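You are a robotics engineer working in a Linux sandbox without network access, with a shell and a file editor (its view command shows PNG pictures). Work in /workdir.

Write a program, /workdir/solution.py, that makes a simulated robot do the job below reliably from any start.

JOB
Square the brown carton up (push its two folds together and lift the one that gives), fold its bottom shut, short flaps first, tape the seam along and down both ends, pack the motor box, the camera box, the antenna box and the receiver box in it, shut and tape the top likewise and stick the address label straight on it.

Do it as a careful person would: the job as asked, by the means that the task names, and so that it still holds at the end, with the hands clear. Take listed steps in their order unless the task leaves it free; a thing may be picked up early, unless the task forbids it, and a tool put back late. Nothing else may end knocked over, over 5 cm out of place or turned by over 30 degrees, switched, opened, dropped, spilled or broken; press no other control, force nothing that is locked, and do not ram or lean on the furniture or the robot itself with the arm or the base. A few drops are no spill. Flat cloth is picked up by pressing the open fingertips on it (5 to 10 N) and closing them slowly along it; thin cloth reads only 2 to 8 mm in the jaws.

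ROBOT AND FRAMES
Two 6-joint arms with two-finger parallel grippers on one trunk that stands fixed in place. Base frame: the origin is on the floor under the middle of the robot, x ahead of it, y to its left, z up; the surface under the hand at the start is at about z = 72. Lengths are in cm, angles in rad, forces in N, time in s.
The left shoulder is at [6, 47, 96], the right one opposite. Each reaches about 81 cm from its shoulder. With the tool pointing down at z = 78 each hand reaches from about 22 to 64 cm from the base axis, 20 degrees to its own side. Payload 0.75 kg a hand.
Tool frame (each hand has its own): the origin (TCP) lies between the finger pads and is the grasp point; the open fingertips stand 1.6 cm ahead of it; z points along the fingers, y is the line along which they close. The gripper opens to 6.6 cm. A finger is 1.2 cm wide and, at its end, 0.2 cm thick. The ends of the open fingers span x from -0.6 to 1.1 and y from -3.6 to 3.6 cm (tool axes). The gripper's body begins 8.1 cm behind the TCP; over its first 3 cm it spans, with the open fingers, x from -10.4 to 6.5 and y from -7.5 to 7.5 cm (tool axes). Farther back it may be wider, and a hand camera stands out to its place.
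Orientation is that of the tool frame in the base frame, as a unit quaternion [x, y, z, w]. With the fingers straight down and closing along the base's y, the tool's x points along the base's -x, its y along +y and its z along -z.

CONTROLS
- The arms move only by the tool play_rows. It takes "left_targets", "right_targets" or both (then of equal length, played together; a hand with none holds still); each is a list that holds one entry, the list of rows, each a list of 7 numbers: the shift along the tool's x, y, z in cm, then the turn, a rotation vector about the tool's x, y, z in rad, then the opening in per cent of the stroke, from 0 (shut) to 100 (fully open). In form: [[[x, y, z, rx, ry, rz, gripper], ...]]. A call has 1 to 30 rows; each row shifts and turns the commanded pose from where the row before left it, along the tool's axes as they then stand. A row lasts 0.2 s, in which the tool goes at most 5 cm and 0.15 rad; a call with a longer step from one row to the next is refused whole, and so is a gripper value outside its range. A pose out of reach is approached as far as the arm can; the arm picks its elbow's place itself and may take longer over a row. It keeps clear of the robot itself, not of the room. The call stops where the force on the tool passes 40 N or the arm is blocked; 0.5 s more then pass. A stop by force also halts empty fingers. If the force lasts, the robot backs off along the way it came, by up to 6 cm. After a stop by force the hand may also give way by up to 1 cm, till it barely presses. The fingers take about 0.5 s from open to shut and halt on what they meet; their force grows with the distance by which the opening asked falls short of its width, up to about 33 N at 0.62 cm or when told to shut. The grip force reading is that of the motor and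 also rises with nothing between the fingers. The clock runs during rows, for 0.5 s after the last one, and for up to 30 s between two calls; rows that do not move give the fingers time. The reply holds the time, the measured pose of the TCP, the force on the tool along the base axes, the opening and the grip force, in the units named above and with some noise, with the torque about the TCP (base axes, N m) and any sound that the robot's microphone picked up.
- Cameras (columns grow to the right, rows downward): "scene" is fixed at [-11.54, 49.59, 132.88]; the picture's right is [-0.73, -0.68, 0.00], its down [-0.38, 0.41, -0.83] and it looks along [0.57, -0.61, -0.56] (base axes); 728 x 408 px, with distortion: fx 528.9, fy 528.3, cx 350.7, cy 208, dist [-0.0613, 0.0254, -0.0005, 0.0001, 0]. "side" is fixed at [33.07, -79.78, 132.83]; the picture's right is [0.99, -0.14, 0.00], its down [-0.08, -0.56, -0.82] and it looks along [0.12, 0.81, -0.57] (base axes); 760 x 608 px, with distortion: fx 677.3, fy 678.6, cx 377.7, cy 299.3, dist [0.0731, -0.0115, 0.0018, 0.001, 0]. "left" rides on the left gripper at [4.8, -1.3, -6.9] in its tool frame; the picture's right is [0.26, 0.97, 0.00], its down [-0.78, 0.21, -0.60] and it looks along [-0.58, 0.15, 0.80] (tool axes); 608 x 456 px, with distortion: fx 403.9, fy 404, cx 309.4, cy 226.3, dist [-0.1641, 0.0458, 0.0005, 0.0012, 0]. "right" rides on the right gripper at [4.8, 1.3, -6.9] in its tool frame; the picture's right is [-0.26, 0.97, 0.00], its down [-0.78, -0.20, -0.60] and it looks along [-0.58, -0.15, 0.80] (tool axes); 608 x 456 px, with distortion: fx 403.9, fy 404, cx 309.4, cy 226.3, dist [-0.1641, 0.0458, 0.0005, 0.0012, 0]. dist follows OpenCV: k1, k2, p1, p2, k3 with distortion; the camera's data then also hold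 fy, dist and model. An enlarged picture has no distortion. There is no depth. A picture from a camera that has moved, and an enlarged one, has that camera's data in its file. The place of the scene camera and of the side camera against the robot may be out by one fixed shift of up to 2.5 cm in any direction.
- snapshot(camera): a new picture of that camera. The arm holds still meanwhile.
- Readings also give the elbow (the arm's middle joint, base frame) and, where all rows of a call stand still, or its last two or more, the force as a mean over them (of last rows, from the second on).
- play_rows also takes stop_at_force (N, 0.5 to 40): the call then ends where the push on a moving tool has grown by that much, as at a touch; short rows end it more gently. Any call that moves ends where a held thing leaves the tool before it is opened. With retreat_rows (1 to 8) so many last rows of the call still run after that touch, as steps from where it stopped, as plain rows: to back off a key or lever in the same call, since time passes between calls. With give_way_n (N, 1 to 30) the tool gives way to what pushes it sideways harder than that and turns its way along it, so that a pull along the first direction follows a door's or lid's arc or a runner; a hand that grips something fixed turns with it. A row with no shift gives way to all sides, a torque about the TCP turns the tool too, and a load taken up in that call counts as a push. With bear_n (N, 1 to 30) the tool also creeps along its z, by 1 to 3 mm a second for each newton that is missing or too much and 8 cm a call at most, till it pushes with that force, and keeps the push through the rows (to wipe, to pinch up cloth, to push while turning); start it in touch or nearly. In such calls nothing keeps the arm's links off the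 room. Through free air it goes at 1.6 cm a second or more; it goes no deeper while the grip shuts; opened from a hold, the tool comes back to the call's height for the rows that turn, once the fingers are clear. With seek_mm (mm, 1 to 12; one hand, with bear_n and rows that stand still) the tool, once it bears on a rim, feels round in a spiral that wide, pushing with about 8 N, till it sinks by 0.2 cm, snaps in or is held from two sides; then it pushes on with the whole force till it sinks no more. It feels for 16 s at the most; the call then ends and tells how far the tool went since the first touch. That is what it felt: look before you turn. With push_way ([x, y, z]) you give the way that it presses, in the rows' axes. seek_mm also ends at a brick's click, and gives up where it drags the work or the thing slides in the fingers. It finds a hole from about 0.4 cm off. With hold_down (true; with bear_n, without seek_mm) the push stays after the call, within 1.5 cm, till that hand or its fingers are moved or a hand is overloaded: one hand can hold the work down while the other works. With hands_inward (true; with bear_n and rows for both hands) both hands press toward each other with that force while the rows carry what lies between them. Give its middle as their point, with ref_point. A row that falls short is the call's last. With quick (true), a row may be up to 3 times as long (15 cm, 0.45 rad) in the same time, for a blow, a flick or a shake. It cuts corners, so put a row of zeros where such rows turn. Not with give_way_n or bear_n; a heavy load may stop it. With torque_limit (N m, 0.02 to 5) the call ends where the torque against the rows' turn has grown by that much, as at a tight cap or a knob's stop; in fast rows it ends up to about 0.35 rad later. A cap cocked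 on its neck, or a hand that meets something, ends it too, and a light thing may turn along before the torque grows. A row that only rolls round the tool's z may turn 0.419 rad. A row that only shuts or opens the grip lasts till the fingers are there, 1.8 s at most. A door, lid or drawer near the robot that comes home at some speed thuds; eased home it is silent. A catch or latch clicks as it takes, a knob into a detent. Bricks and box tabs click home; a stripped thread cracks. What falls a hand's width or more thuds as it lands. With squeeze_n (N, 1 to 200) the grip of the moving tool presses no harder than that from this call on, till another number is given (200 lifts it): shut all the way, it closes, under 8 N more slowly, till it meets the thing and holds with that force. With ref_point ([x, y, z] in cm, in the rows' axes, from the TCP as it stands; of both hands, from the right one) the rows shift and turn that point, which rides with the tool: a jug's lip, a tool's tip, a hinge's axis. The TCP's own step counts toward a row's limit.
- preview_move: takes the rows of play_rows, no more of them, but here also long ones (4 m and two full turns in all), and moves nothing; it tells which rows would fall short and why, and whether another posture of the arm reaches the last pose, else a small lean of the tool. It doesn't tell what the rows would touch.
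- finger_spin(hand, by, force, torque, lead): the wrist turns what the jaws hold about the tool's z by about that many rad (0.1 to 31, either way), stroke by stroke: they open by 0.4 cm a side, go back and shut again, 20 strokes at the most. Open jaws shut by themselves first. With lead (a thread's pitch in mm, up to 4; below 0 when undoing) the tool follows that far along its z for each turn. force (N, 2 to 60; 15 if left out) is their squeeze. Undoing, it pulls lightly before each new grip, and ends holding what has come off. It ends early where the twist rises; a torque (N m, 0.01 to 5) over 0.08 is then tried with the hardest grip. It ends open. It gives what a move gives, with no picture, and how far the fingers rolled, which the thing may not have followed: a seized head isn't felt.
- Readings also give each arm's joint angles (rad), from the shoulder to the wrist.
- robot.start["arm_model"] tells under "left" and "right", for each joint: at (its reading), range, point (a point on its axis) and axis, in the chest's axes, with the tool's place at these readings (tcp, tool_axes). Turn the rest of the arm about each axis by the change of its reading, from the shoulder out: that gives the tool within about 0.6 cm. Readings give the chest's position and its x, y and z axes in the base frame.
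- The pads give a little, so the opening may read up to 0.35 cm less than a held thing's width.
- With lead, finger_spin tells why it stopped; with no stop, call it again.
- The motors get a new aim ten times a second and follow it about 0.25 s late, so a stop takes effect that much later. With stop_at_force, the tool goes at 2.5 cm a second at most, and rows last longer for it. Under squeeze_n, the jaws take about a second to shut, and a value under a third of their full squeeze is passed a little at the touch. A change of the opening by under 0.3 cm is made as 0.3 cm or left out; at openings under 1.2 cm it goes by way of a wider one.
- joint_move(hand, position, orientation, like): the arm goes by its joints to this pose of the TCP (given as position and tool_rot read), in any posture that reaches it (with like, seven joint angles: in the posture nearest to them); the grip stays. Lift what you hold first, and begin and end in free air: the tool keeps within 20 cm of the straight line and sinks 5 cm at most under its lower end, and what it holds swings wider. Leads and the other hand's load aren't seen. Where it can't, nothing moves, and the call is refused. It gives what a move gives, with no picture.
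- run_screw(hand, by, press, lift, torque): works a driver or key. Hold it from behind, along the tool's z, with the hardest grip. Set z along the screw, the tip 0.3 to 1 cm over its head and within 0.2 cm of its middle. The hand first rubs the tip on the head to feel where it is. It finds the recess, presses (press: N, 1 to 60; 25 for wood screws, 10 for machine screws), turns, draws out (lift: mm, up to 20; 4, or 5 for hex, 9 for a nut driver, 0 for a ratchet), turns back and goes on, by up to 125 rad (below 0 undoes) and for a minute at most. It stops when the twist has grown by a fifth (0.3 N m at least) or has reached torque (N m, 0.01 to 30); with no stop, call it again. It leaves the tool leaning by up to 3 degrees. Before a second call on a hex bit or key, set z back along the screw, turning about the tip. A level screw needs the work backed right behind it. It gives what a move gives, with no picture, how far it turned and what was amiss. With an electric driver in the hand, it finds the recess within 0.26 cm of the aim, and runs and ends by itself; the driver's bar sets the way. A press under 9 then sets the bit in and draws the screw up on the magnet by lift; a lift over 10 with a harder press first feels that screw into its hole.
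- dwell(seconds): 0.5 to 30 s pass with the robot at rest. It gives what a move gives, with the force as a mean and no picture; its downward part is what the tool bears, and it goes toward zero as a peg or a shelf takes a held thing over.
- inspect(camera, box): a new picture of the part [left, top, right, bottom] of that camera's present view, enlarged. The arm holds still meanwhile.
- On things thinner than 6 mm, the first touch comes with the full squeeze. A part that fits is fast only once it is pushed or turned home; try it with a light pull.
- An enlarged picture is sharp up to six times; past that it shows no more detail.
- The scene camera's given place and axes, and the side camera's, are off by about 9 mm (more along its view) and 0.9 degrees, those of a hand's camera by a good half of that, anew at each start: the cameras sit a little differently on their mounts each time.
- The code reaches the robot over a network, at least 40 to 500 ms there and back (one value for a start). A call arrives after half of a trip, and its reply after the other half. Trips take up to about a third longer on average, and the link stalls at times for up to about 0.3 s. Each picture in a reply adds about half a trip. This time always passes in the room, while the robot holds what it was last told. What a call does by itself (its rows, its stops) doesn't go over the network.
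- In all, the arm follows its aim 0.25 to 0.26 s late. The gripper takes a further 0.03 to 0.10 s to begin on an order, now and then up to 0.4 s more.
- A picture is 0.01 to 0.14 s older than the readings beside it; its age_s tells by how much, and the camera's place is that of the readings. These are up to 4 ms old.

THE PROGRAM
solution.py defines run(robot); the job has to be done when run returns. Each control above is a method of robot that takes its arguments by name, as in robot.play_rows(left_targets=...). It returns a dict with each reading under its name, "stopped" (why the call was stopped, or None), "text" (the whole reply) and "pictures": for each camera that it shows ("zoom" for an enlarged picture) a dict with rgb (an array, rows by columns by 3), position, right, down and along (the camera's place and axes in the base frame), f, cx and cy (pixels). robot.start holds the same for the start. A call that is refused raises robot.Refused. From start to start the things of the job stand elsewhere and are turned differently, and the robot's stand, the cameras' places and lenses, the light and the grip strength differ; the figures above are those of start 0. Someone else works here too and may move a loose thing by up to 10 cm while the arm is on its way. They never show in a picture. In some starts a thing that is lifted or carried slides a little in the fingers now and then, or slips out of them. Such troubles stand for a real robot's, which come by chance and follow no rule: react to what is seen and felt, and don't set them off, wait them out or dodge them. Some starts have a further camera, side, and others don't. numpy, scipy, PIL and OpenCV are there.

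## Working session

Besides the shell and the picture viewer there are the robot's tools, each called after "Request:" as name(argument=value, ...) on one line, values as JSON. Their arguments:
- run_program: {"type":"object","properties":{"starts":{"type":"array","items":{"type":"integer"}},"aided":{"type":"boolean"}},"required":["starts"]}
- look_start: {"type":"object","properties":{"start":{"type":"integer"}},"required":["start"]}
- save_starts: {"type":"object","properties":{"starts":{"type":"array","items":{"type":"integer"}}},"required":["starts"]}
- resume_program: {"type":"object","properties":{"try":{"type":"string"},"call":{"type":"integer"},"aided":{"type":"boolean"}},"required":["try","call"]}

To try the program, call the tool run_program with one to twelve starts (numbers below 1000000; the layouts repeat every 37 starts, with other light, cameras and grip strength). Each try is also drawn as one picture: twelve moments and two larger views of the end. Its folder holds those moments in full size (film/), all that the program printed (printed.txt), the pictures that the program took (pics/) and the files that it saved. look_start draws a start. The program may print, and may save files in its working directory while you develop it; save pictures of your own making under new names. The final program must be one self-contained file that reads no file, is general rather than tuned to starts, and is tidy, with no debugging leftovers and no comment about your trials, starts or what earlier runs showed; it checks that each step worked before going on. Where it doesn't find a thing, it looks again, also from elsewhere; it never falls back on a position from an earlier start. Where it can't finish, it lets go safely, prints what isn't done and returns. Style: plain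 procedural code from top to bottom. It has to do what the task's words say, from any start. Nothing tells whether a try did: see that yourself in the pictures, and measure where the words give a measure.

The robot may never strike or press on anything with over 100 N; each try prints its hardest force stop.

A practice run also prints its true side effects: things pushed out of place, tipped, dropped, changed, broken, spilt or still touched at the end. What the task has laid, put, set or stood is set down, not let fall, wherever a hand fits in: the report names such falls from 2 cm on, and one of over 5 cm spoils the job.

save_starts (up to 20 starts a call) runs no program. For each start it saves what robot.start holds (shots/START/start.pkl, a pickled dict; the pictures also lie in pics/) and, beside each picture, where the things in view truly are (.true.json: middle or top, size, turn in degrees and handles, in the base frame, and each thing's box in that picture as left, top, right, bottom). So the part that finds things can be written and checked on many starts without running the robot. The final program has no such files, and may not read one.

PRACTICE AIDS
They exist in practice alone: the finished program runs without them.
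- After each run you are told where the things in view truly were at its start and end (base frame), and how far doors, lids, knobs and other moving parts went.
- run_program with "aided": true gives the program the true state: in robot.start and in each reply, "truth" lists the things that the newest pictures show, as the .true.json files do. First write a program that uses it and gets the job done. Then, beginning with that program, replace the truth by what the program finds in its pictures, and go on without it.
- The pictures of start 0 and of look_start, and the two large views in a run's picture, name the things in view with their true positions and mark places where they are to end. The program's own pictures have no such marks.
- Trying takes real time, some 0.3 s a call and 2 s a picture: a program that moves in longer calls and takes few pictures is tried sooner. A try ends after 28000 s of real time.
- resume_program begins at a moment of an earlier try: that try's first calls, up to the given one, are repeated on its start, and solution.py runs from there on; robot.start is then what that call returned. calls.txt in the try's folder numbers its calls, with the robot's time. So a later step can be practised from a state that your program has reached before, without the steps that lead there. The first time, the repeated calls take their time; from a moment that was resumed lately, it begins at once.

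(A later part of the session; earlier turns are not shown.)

```bash
cd /workdir; cat src/2_sight.py src/3_things.py
```

```text
# ---------------------------------------------------------------- pictures

LENS = {hand: vec(4.76, 1.26 * SIDE[hand], -8.52) for hand in HANDS}
GAZE = {hand: unit(vec(-0.58, -0.15 * SIDE[hand], 0.8)) for hand in HANDS}


def picture(hand):
    """A picture of a hand's camera without distortion, with the readings that belong to it."""
    shot = LINK["robot"].snapshot(camera=hand)["pictures"][hand]
    lens = np.array([[shot["f"], 0, shot["cx"]], [0, shot.get("fy", shot["f"]), shot["cy"]], [0, 0, 1]])
    rgb = cv2.undistort(shot["rgb"], lens, np.asarray(shot.get("dist", np.zeros(5)), float))
    axes = Rotation.from_matrix(np.column_stack([shot["right"], shot["down"], shot["along"]])).as_matrix()
    view = dict(hand=hand, rgb=rgb, lens=lens, read=(read_joints(hand), np.asarray(shot["position"], float), axes),
                arms={arm: (read_joints(arm), width(arm)) for arm in HANDS})
    place(view, ARM[hand]["offset"], ARM[hand]["mount"])
    hide_arms(view, 14 if "white" in ARM[hand] else 30)
    return view


def hide_arms(view, margin):
    parts = [body(hand, q + ARM[hand]["offset"], opening) for hand, (q, opening) in view["arms"].items()]
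    own = HANDS.index(view["hand"])
    view["hidden"] = cover(view, parts[own][:2] + parts[own][7:], margin) | cover(view, parts[1 - own], margin // 2)


def place(view, offset, mount):
    """Work out where the camera truly was, given the joints' offsets and the error of its mount."""
    q, eye, axes = view["read"]
    read_tip, read_tool = forward(view["hand"], q)
    tip, tool = forward(view["hand"], q + offset)
    view["eye"] = tip + tool @ (read_tool.T @ (eye - read_tip) + mount[:3])
    view["axes"] = tool @ read_tool.T @ axes @ cv2.Rodrigues(mount[3:])[0]


def project(view, points):
    seen = (points - view["eye"]) @ view["axes"]
    return (seen / np.maximum(seen[..., 2:], 0.5)) @ view["lens"][:2].T


def rays(view, pixels):
    return np.column_stack([pixels, np.ones(len(pixels))]) @ np.linalg.inv(view["lens"]).T @ view["axes"].T


def cover(view, shapes, margin=0, scale=1.0):
    """A mask of the pixels that convex sets of points cover."""
    mask = np.zeros([round(side * scale) for side in view["rgb"].shape[:2]], np.uint8)
    for points in shapes:
        points = points[(points - view["eye"]) @ view["axes"][:, 2] > 0.5]
        if len(points) > 2:
            pixels = np.clip((project(view, points) + 0.5) * scale - 0.5, -4000, 4000)
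            cv2.fillConvexPoly(mask, cv2.convexHull(np.round(pixels * 8).astype(np.int32)), 1, shift=3)
    return cv2.dilate(mask, np.ones((2 * margin + 1,) * 2, np.uint8)) > 0 if margin else mask > 0


# ---------------------------------------------------------------- calibration

def landmarks(view):
    grey = cv2.resize(cv2.cvtColor(view["rgb"], cv2.COLOR_RGB2GRAY), None, fx=2, fy=2, interpolation=cv2.INTER_CUBIC)
    mask = cv2.resize((~view["hidden"]).astype(np.uint8), grey.shape[::-1], interpolation=cv2.INTER_NEAREST)
    marks, looks = cv2.SIFT_create(1500, contrastThreshold=0.02).detectAndCompute(grey, mask)
    if len(marks) < 2:
        return np.zeros((0, 3)), None
    pixels = (np.array([mark.pt for mark in marks]) - 0.75) / 2
    return rays(view, pixels) @ view["axes"], looks


def crossing(eyes0, rays0, eyes1, rays1):
    """Where pairs of rays come nearest, and by what angle they miss each other."""
    rays0, rays1 = (r / np.linalg.norm(r, axis=1, keepdims=True) for r in (rays0, rays1))
    base, normal = eyes1 - eyes0, np.cross(rays0, rays1)
    square = (normal**2).sum(1) + 1e-9
    depth = (np.cross(base, rays1) * normal).sum(1) / square
    spread = np.sqrt((np.cross(base, rays0)**2).sum(1) + (np.cross(base, rays1)**2).sum(1))
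    return eyes0 + rays0 * depth[:, None], (base * normal).sum(1) / spread


def pair_landmarks(views):
    """Rows of (first view, second view, ray in the first, ray in the second) for landmarks seen twice."""
    marks, pairs = [landmarks(view) for view in views], []
    for i, j in itertools.combinations(range(len(views)), 2):
        if marks[i][1] is None or marks[j][1] is None or norm(views[i]["eye"] - views[j]["eye"]) < 3:
            continue
        alike = np.array([(a.queryIdx, a.trainIdx) for a, b in cv2.BFMatcher().knnMatch(marks[i][1], marks[j][1], k=2)
                          if a.distance < 0.72 * b.distance], int).reshape(-1, 2)
        first, second = marks[i][0][alike[:, 0]], marks[j][0][alike[:, 1]]
        points, miss = crossing(views[i]["eye"], first @ views[i]["axes"].T, views[j]["eye"], second @ views[j]["axes"].T)
        likely = (np.abs(miss) < 0.14) & (np.abs(points[:, 2] - TABLE - 10) < 35) & (points[:, 0] > 10)
        if likely.sum() >= 10:
            first, second = first[likely], second[likely]
            fits = cv2.findEssentialMat(first[:, :2], second[:, :2], np.eye(3), cv2.RANSAC, 0.999, 0.003)[1]
            if fits is not None and fits.sum() >= 10:
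                kept = np.flatnonzero(fits)
                pairs += [(i, j, *first[k], *second[k]) for k in kept[::1 + len(kept) // 120]]
    return np.array(pairs).reshape(-1, 8)


def calibrate(views):
    """Find the joints' offsets and the cameras' mount errors that make all views agree.

    Returns the landmarks' places, or None where the pictures do not settle it.
    """
    pairs = pair_landmarks(views)
    if len(pairs) < 150:
        return None
    i, j = pairs[:, :2].astype(int).T
    usual = np.tile(np.r_[np.radians([0.7, 0.7, 0.9, 2.5, 2.5, 2.5]), [0.5] * 3, [0.009] * 3], 2)

    def cross(x):
        for view in views:
            errors = (x * usual).reshape(2, 2, 6)[HANDS.index(view["hand"])]
            place(view, *errors)
        eyes, axes = (np.array([view[key] for view in views]) for key in ("eye", "axes"))
        return crossing(eyes[i], np.einsum("nij,nj->ni", axes[i], pairs[:, 2:5]), eyes[j], np.einsum("nij,nj->ni", axes[j], pairs[:, 5:]))

    x = np.zeros(24)
    for noise in (0.05, 0.02, 0.008, 0.004, 0.002, 0.0015):
        def misfit(x):
            miss = cross(x)[1] / noise
            return np.r_[np.sign(miss) * np.sqrt(np.log1p(miss**2)), x]
        x = least_squares(misfit, x, method="lm", max_nfev=150).x
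    points, miss = cross(x)
    good = np.abs(miss) < 0.003
    if good.mean() < 0.6:
        return None
    for hand, (offset, mount) in zip(HANDS, (x * usual).reshape(2, 2, 6)):
        ARM[hand]["q"] = ARM[hand]["q"] + offset - ARM[hand]["offset"]
        ARM[hand].update(offset=offset, mount=mount)
    for view in views:
        hide_arms(view, 14)
    for hand in HANDS:
        shades = np.vstack([shade(view)[~view["hidden"][::2, ::2]] for view in views if view["hand"] == hand])
        ARM[hand]["white"] = np.median(shades[(shades[:, 2] > 70) & (np.hypot(*shades.T[:2]) < 0.25)], axis=0)
    return points[good]


# ---------------------------------------------------------------- matching shapes to colours

# hue, its spread either way (degrees) and the least strength, in the plane of log(red/green) and log(blue/green)
COLOURS = dict(brown=(-55, 16, 0.23), orange=(-57, 22, 0.3), red=(-4, 20, 0.17), yellow=(-81, 14, 0.28),
               green=(-147, 26, 0.13), blue=(130, 30, 0.28))


def shade(view):
    """A half-size picture of log(red/green), log(blue/green) and brightness."""
    red, green, blue = cv2.split(cv2.resize(view["rgb"].astype(np.float32), None, fx=0.5, fy=0.5, interpolation=cv2.INTER_AREA) + 5)
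    return np.dstack([np.log(red / green), np.log(blue / green), (red + green + blue) / 3])


def filled(likeness):
    """A colour's map with the print and glare filled in that lie between its patches."""
    _, patches, stats, _ = cv2.connectedComponentsWithStats((likeness > 0.2).astype(np.uint8))
    mask = (patches > 0) & (stats[patches, cv2.CC_STAT_AREA] >= 5)
    count, groups = cv2.connectedComponents(cv2.dilate(mask.astype(np.uint8), np.ones((21, 21), np.uint8)))
    inside = np.full(likeness.shape, -1, np.float32)
    for group in range(1, count):
        cv2.fillConvexPoly(inside, cv2.convexHull(np.argwhere(mask & (groups == group))[:, ::-1].astype(np.int32)), 0.6)
    return np.maximum(likeness, inside)


def solid(likeness):
    """A colour's map with everything filled in that it encloses."""
    outlines, _ = cv2.findContours((likeness > 0).astype(np.uint8), cv2.RETR_EXTERNAL, cv2.CHAIN_APPROX_SIMPLE)
    inside = cv2.drawContours(np.zeros(likeness.shape, np.uint8), outlines, -1, 1, cv2.FILLED)
    return np.where(cv2.erode(inside, np.ones((3, 3), np.uint8)), 1, likeness)


def tint(view, colour):
    """From -1 to 1, how much each pixel of the half-size picture has a colour; 0 where an arm hides it."""
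    if colour not in view:
        white = ARM[view["hand"]]["white"]
        a, b, light = np.moveaxis(shade(view) - white * (1, 1, 0), -1, 0)
        strength = np.hypot(a, b)
        if colour.endswith(" box"):
            likeness = filled(tint(view, colour[:-4]))
        elif colour == "carton":
            likeness = solid(tint(view, "brown"))
        elif colour in COLOURS:
            hue, spread, least = COLOURS[colour]
            off = np.abs(wrap(np.degrees(np.arctan2(b, a)) - hue))
            likeness = np.minimum.reduce([(spread - off) / 5, (strength / least - 1) * 3, (light - 16) / 5])
        elif colour == "white":
            likeness = np.minimum((light / white[2] - 0.85) * 5, (0.19 - strength) * 15)
        else:
            likeness = np.minimum((0.68 - light / white[2]) * 8, (0.4 - strength) * 10)
        view[colour] = (np.clip(likeness, -1, 1) * ~view["hidden"][::2, ::2]).astype(np.float32)
    return view[colour]


def agreement(views, layers):
    """The sum of the tints under coloured shapes, listed from front to back, and the number of pixels that show."""
    total = count = 0
    for view in views:
        free = ~view["hidden"][::2, ::2]
        for colour, shapes in layers:
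            mask = cover(view, shapes, scale=0.5) & free
            total, count, free = total + tint(view, colour)[mask].sum(), count + np.count_nonzero(mask), free & ~mask
    return total, count


def fit(views, model, guesses, steps, bonus=0.0):
    """The values for which a model's shapes best cover their colours, and their mean tint there.

    The bonus makes up for print and glare, which leave parts of a thing without its colour.
    """
    guesses, steps = np.atleast_2d(guesses).astype(float), np.diag(steps)
    views = [view for view in views if agreement([view], model(*guesses[0]))[1] > 40]

    def misfit(x):
        total, count = agreement(views, model(*x @ steps))
        return -total - bonus * count

    def improve(x, size):
        simplex = x + np.vstack([0 * x, size * np.eye(len(x))])
        return minimize(misfit, x, method="Nelder-Mead", options=dict(initial_simplex=simplex, xatol=0.04, fatol=np.inf, maxfev=250)).x

    best = min((improve(x, 1) for x in guesses @ np.linalg.inv(steps)), key=misfit)
    best = improve(improve(best, -0.6), 0.25) @ steps
    total, count = agreement(views, model(*best))
    return best, total / (count + 100)


def in_view(views, parts):
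    """Whether the pictures between them show most of the corners of some blocks."""
    points = np.vstack([corners(part) for part in parts])
    shown = np.zeros(len(points), bool)
    for view in views:
        columns, rows = np.clip(project(view, points) + 1, 0, np.add(view["hidden"].shape[::-1], 1)).astype(int).T
        shown |= ~np.pad(view["hidden"], 1, constant_values=True)[rows, columns]
    return shown.mean() >= 0.7


def spot(views, height, patches, middle, radius, yaws):
    """Search the plane at a height for a pattern of coloured rectangles (colour, x, y, length, width, weight).

    Returns x, y and yaw of the best place within a radius of the middle.
    """
    cell, rim = 0.5, int(max(np.hypot(abs(x) + length / 2, abs(y) + wide / 2) for _, x, y, length, wide, _ in patches) * 2) + 1
    line = np.arange(-int(radius / cell) - rim, int(radius / cell) + rim + 1) * cell
    ground = np.stack(np.meshgrid(middle[0] + line, middle[1] + line, [height], indexing="ij"), -1)[:, :, 0]
    pixels = [((project(view, ground) - 0.5) / 2).astype(np.float32) for view in views]
    maps = {}
    for colour in {patch[0] for patch in patches}:
        layers = [cv2.remap(tint(view, colour), where, None, cv2.INTER_LINEAR) for view, where in zip(views, pixels)]
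        maps[colour] = sum(layers) / (sum(np.abs(layer) for layer in layers) + 0.5)
    near = np.stack(np.meshgrid(*[np.arange(-rim, rim + 1) * cell] * 2, indexing="ij"), -1)
    outside = np.hypot(*np.meshgrid(line, line)) > radius
    found = []
    for yaw in yaws:
        local, score = near @ turn(Z, yaw)[:2, :2], 0
        for colour, x, y, length, wide, weight in patches:
            inside = (np.abs(local - (x, y)) < (length / 2, wide / 2)).all(-1).astype(np.float32)
            score = score + weight * cv2.filter2D(maps[colour], -1, inside / inside.sum())
        i, j = np.unravel_index(np.argmax(score - 99 * outside), outside.shape)
        found.append((score[i, j], *ground[i, j, :2], yaw))
    return np.array(max(found)[1:])


# ---------------------------------------------------------------- the things

BOXES = {"motor box": ("blue box", (5.2, 5.2, 4.0)), "camera box": ("yellow box", (5.6, 4.4, 3.6)),
         "antenna box": ("green box", (9.2, 3.8, 2.8)), "receiver box": ("red box", (6.6, 4.4, 2.4))}
LENGTH, BREADTH, HEIGHT, CARD, TOP = 22.74, 15.66, 10.1, 0.36, 5.3
SHORT_FLAP, LONG_FLAP = 6.84, 7.6
FLAPS = ("near", "right", "far", "left")
UNFOLDED = dict.fromkeys((*FLAPS, "under"), 0)
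LABEL_HEIGHT, GUN_HEIGHT = 79.5, 74.9
CIRCLE = np.array([heading(angle) for angle in range(0, 360, 20)])


def placed(x, y, z, yaw, parts):
    """Blocks given as (middle, size) in a thing's own axes, put in the base frame."""
    axes = turn(Z, yaw)
    return [block(vec(x, y, z) + axes @ middle, axes, size) for middle, size in parts]


def find_box(name, views, middle, radius):
    """Look for a box within a radius of a point on the surface that it stands on."""
    colour, size = BOXES[name]

    def parts(x, y, yaw):
        return placed(x, y, middle[2], yaw, [(Z * size[2] / 2, size)])

    guess = spot(views, middle[2] + size[2] - 0.5, [(colour, 0, 0, *size[:2], 1), (colour, 0, 0, size[0] + 5, size[1] + 5, -1)],
                 middle, radius, range(0, 180, 10))
    guesses = [guess + (0, 0, more) for more in (0, 45, 90, 135)]
    found, quality = fit(views, lambda *x: [(colour, [corners(part) for part in parts(*x)])], guesses, (0.6, 0.6, 10), 0.3)
    if quality < 0.2 or not in_view(views, parts(*found)):
        return False
    WORLD[name], JOB[name] = parts(*found), (vec(*found[:2], middle[2]), found[2])
    return True


def flat_carton(x, y, yaw):
    return placed(x, y, TABLE, yaw, [((0, 0, 0.45), (36.3, HEIGHT, 0.9)), ((-3.7, 0, 0.2), (28.9, HEIGHT + 2 * SHORT_FLAP, 0.4)),
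                                     ((-7.4, 0, 0.2), (21.5, HEIGHT + 2 * LONG_FLAP, 0.4)),
                                     ((7.4, 0, 1.1), (21.5, HEIGHT + 2 * LONG_FLAP, 0.4))])


def find_flat_carton(views, middle, radius):
    guess = spot(views, TABLE + 0.7, [("brown", 0, 0, 36, 25, 1), ("brown", 0, 0, 42, 31, -0.5)], middle, radius, range(-160, -19, 5))
    found, quality = fit(views, lambda *x: [("brown", [corners(part) for part in flat_carton(*x)])], guess, (1, 1, 3))
    if quality < 0.75 or not in_view(views, flat_carton(*found)):
        return False
    WORLD["carton"], JOB["flat carton"] = flat_carton(*found), (vec(*found[:2], TABLE), found[2])
    return True


def carton_frame(carton):
    """The middle of the carton and its axes: along the seam, across it, and toward the flaps that are worked on."""
    u, place = heading(carton["yaw"]), vec(carton["x"], carton["y"], TABLE)
    if carton["lying"]:
        return place + BREADTH / 2 * (cos(carton["shear"]) * u + sin(carton["shear"]) * Z), np.column_stack([u, Z, np.cross(u, Z)])
    return place + Z * (HEIGHT / 2 + (0.2 if carton["under"] else LONG_FLAP)), turn(Z, carton["yaw"])


def carton_faces(carton):
    """The walls and flaps as quadrangles; a flap's angle is 0 in line with its wall and 90 when shut."""
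    slant = heading(carton["shear"]) * BREADTH / 2
    folds = [X * LENGTH / 2 * a + slant * b for a, b in ((-1, -1), (1, -1), (1, 1), (-1, 1), (-1, -1))]
    faces = []
    for a, b, depth, flap in zip(folds, folds[1:], (LONG_FLAP, SHORT_FLAP) * 2, FLAPS):
        along = unit(b - a)
        inward = vec(-along[1], along[0], 0)
        faces.append([a - Z * HEIGHT / 2, b - Z * HEIGHT / 2, b + Z * HEIGHT / 2, a + Z * HEIGHT / 2])
        for way, angle in ((Z, carton[flap]), (-Z, carton["under"])):
            hinge = way * (HEIGHT / 2 + 0.4 * max(sin(angle), 0))
            rim = hinge + depth * (way * cos(angle) + inward * sin(angle))
            faces.append([a + 0.5 * along + hinge, b - 0.5 * along + hinge, b - 0.5 * along + rim, a + 0.5 * along + rim])
    middle, axes = carton_frame(carton)
    return middle + np.array(faces) @ axes.T


def set_carton(**changes):
    """Note what is known of the carton, and keep the arms clear of it."""
    carton = JOB["carton"] = {**JOB.get("carton", {}), **changes}
    axes = turn(Z, carton["yaw"])
    local = carton_faces(carton).reshape(-1, 3) @ axes
    WORLD["carton"] = [block(axes @ (local.min(0) + local.max(0)) / 2, axes, np.ptp(local, axis=0))]


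def find_carton(free, views, radius):
    """Fit the squared carton's place, and the angles named in `free`, to the pictures."""
    names = [name for name in ("x", "y", "yaw", *free) if name not in FLAPS]
    carton, steps = dict(JOB["carton"]), (1.5, 1.5, 5, 12)[:len(names)]

    def model(*values, **changes):
        faces = carton_faces({**carton, **dict(zip(names, values)), **changes})
        return [("carton", [*faces, faces[::3].reshape(-1, 3)])]

    guess = vec(*[carton[name] for name in names])
    around = [guess + np.pad((*heading(way)[:2] * radius * 0.6, yaw), (0, len(names) - 3)) for way in (0, 90, 180, 270) for yaw in (-30, 30)]
    around += [guess + (0, aside, 0, 30 - guess[3]) for aside in (-8, 0, 8) if "shear" in free]
    for guesses, least in ((guess, 0.88), ([guess, *around], 0.77)):
        found, quality = fit(views, model, guesses, steps)
        flaps = [flap for flap in FLAPS if flap in free]
        for flap in flaps * 2:
            expected = JOB["carton"][flap]
            carton[flap] = max(expected + np.arange(-180, 181, 6), key=lambda angle: -1e9 if not -95 < angle < 100 else
                               agreement(views, model(*found, **{flap: angle}))[0] - 2 * abs(angle - expected))
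            found, quality = fit(views, model, found, np.divide(steps, 2)) if flap == flaps[-1] else (found, quality)
        if quality > least and all(found[3:] < 100):
            set_carton(**{**carton, **dict(zip(names, found))})
            return in_view(views, WORLD["carton"])
    return False


def find_label(views, middle, radius, least=0.45):
    """Look for the label on its feeder; its yaw points toward the feeder."""
    def parts(x, y, yaw):
        return placed(x, y, LABEL_HEIGHT, yaw, [((0, 0, 0), (9, 6, 0.05)), ((4.15, 0, -3.75), (10.9, 11.7, 7.5))])

    patches = [("white", 1.5, 0, 6, 6, 1.5), ("dark", 7.2, 0, 5, 11.5, 1), ("dark", 2, 4.5, 6, 2.6, 0.5), ("dark", 2, -4.5, 6, 2.6, 0.5)]
    guess = spot(views, LABEL_HEIGHT, patches, middle, radius, range(-50, 51, 5))
    found, quality = fit(views, lambda *x: [(colour, [corners(part)]) for colour, part in zip(("white", "dark"), parts(*x))],
                         guess, (0.6, 0.6, 4))
    if quality < least or not in_view(views, parts(*found)[:1]):
        return False
    WORLD["label"], WORLD["feeder"] = parts(*found)[:1], placed(*found[:2], LABEL_HEIGHT, found[2], [((3.8, 0, -3.75), (12, 11.8, 7.5))])
    JOB["label"] = vec(*found[:2], LABEL_HEIGHT), found[2]
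    return True


def gun_layers(origin, axes):
    """The tape gun's coloured parts, seen from the side of its red hub; its x runs from the handle to the roller."""
    def drum(radius, low, high):
        return origin + np.vstack([vec(3.85, 1, z) + radius * CIRCLE for z in (low, high)]) @ axes.T

    handle = corners(block(origin + axes @ vec(-8.55, -1.6, 0), axes, (12.6, 2.1, 3.4)))
    return [("red", [drum(3.55, 2.4, 2.5), handle]), ("orange", [drum(5.4, -2.4, 2.4)])]


def gun_parts(origin, axes):
    parts = [((-8.5, -1.6, 0), (12.8, 2.2, 3.6)), ((3.85, 1, 0), (10.7, 6, 5.8)), ((3.85, 1, 0), (6, 10.7, 5.8)), ((11.4, -3.2, 0), (8.6, 6.1, 5.8))]
    return [block(origin + axes @ middle, axes, size) for middle, size in parts]


def find_gun(views, middle, radius):
    patches = [("red", 3.85, 1, 5, 5, 1), ("red", -8.5, -1.6, 12, 2, 1), ("orange", 3.85, 1, 11, 11, 1.5), ("red", -8.5, -1.6, 14, 7, -1)]
    guess = spot(views, TABLE + 5, patches, middle, radius, range(-60, 61, 5))
    (x, y, yaw), quality = fit(views, lambda x, y, yaw: gun_layers(vec(x, y, GUN_HEIGHT), turn(Z, yaw)), guess, (0.6, 0.6, 3), 0.2)
    parts = gun_parts(vec(x, y, GUN_HEIGHT), turn(Z, yaw))
    if quality < (0.4 if radius > 5 else 0.1) or not in_view(views, parts[:2]):
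        return False
    WORLD["gun"], JOB["gun"] = parts, (vec(x, y, GUN_HEIGHT), yaw)
    return True


def find_leaflet(points):
    """The tall leaflet at the back, as a block behind the leaning plane that holds the most landmarks."""
    points = np.array([point for point in points if point[0] > 55 and abs(point[1] + 15) < 45 and gap(point[None]) > 1.8]).reshape(-1, 3)
    planes = []
    for yaw in range(-40, 41, 2):
        depths = points @ turn(Z, yaw) @ turn(Y, 20) @ X
        planes += [(np.sum(np.abs(depths - depth) < 0.6), yaw, depth) for depth in depths[::10]]
    count, yaw, depth = max(planes, default=(0, 0, 0))
    if count < 40:
        return block((80, -15, TABLE), np.eye(3), (36, 70, 56))
    axes = turn(Z, yaw) @ turn(Y, 20)
    local = points @ axes
    left = np.percentile(local[np.abs(local[:, 0] - depth) < 0.6, 1], 95) + 3
    foot = (TABLE - depth * axes[2, 0]) / axes[2, 2]
    return block(axes @ vec(depth + 10, left - 23, foot + 13), axes, (20, 46, 32))
```

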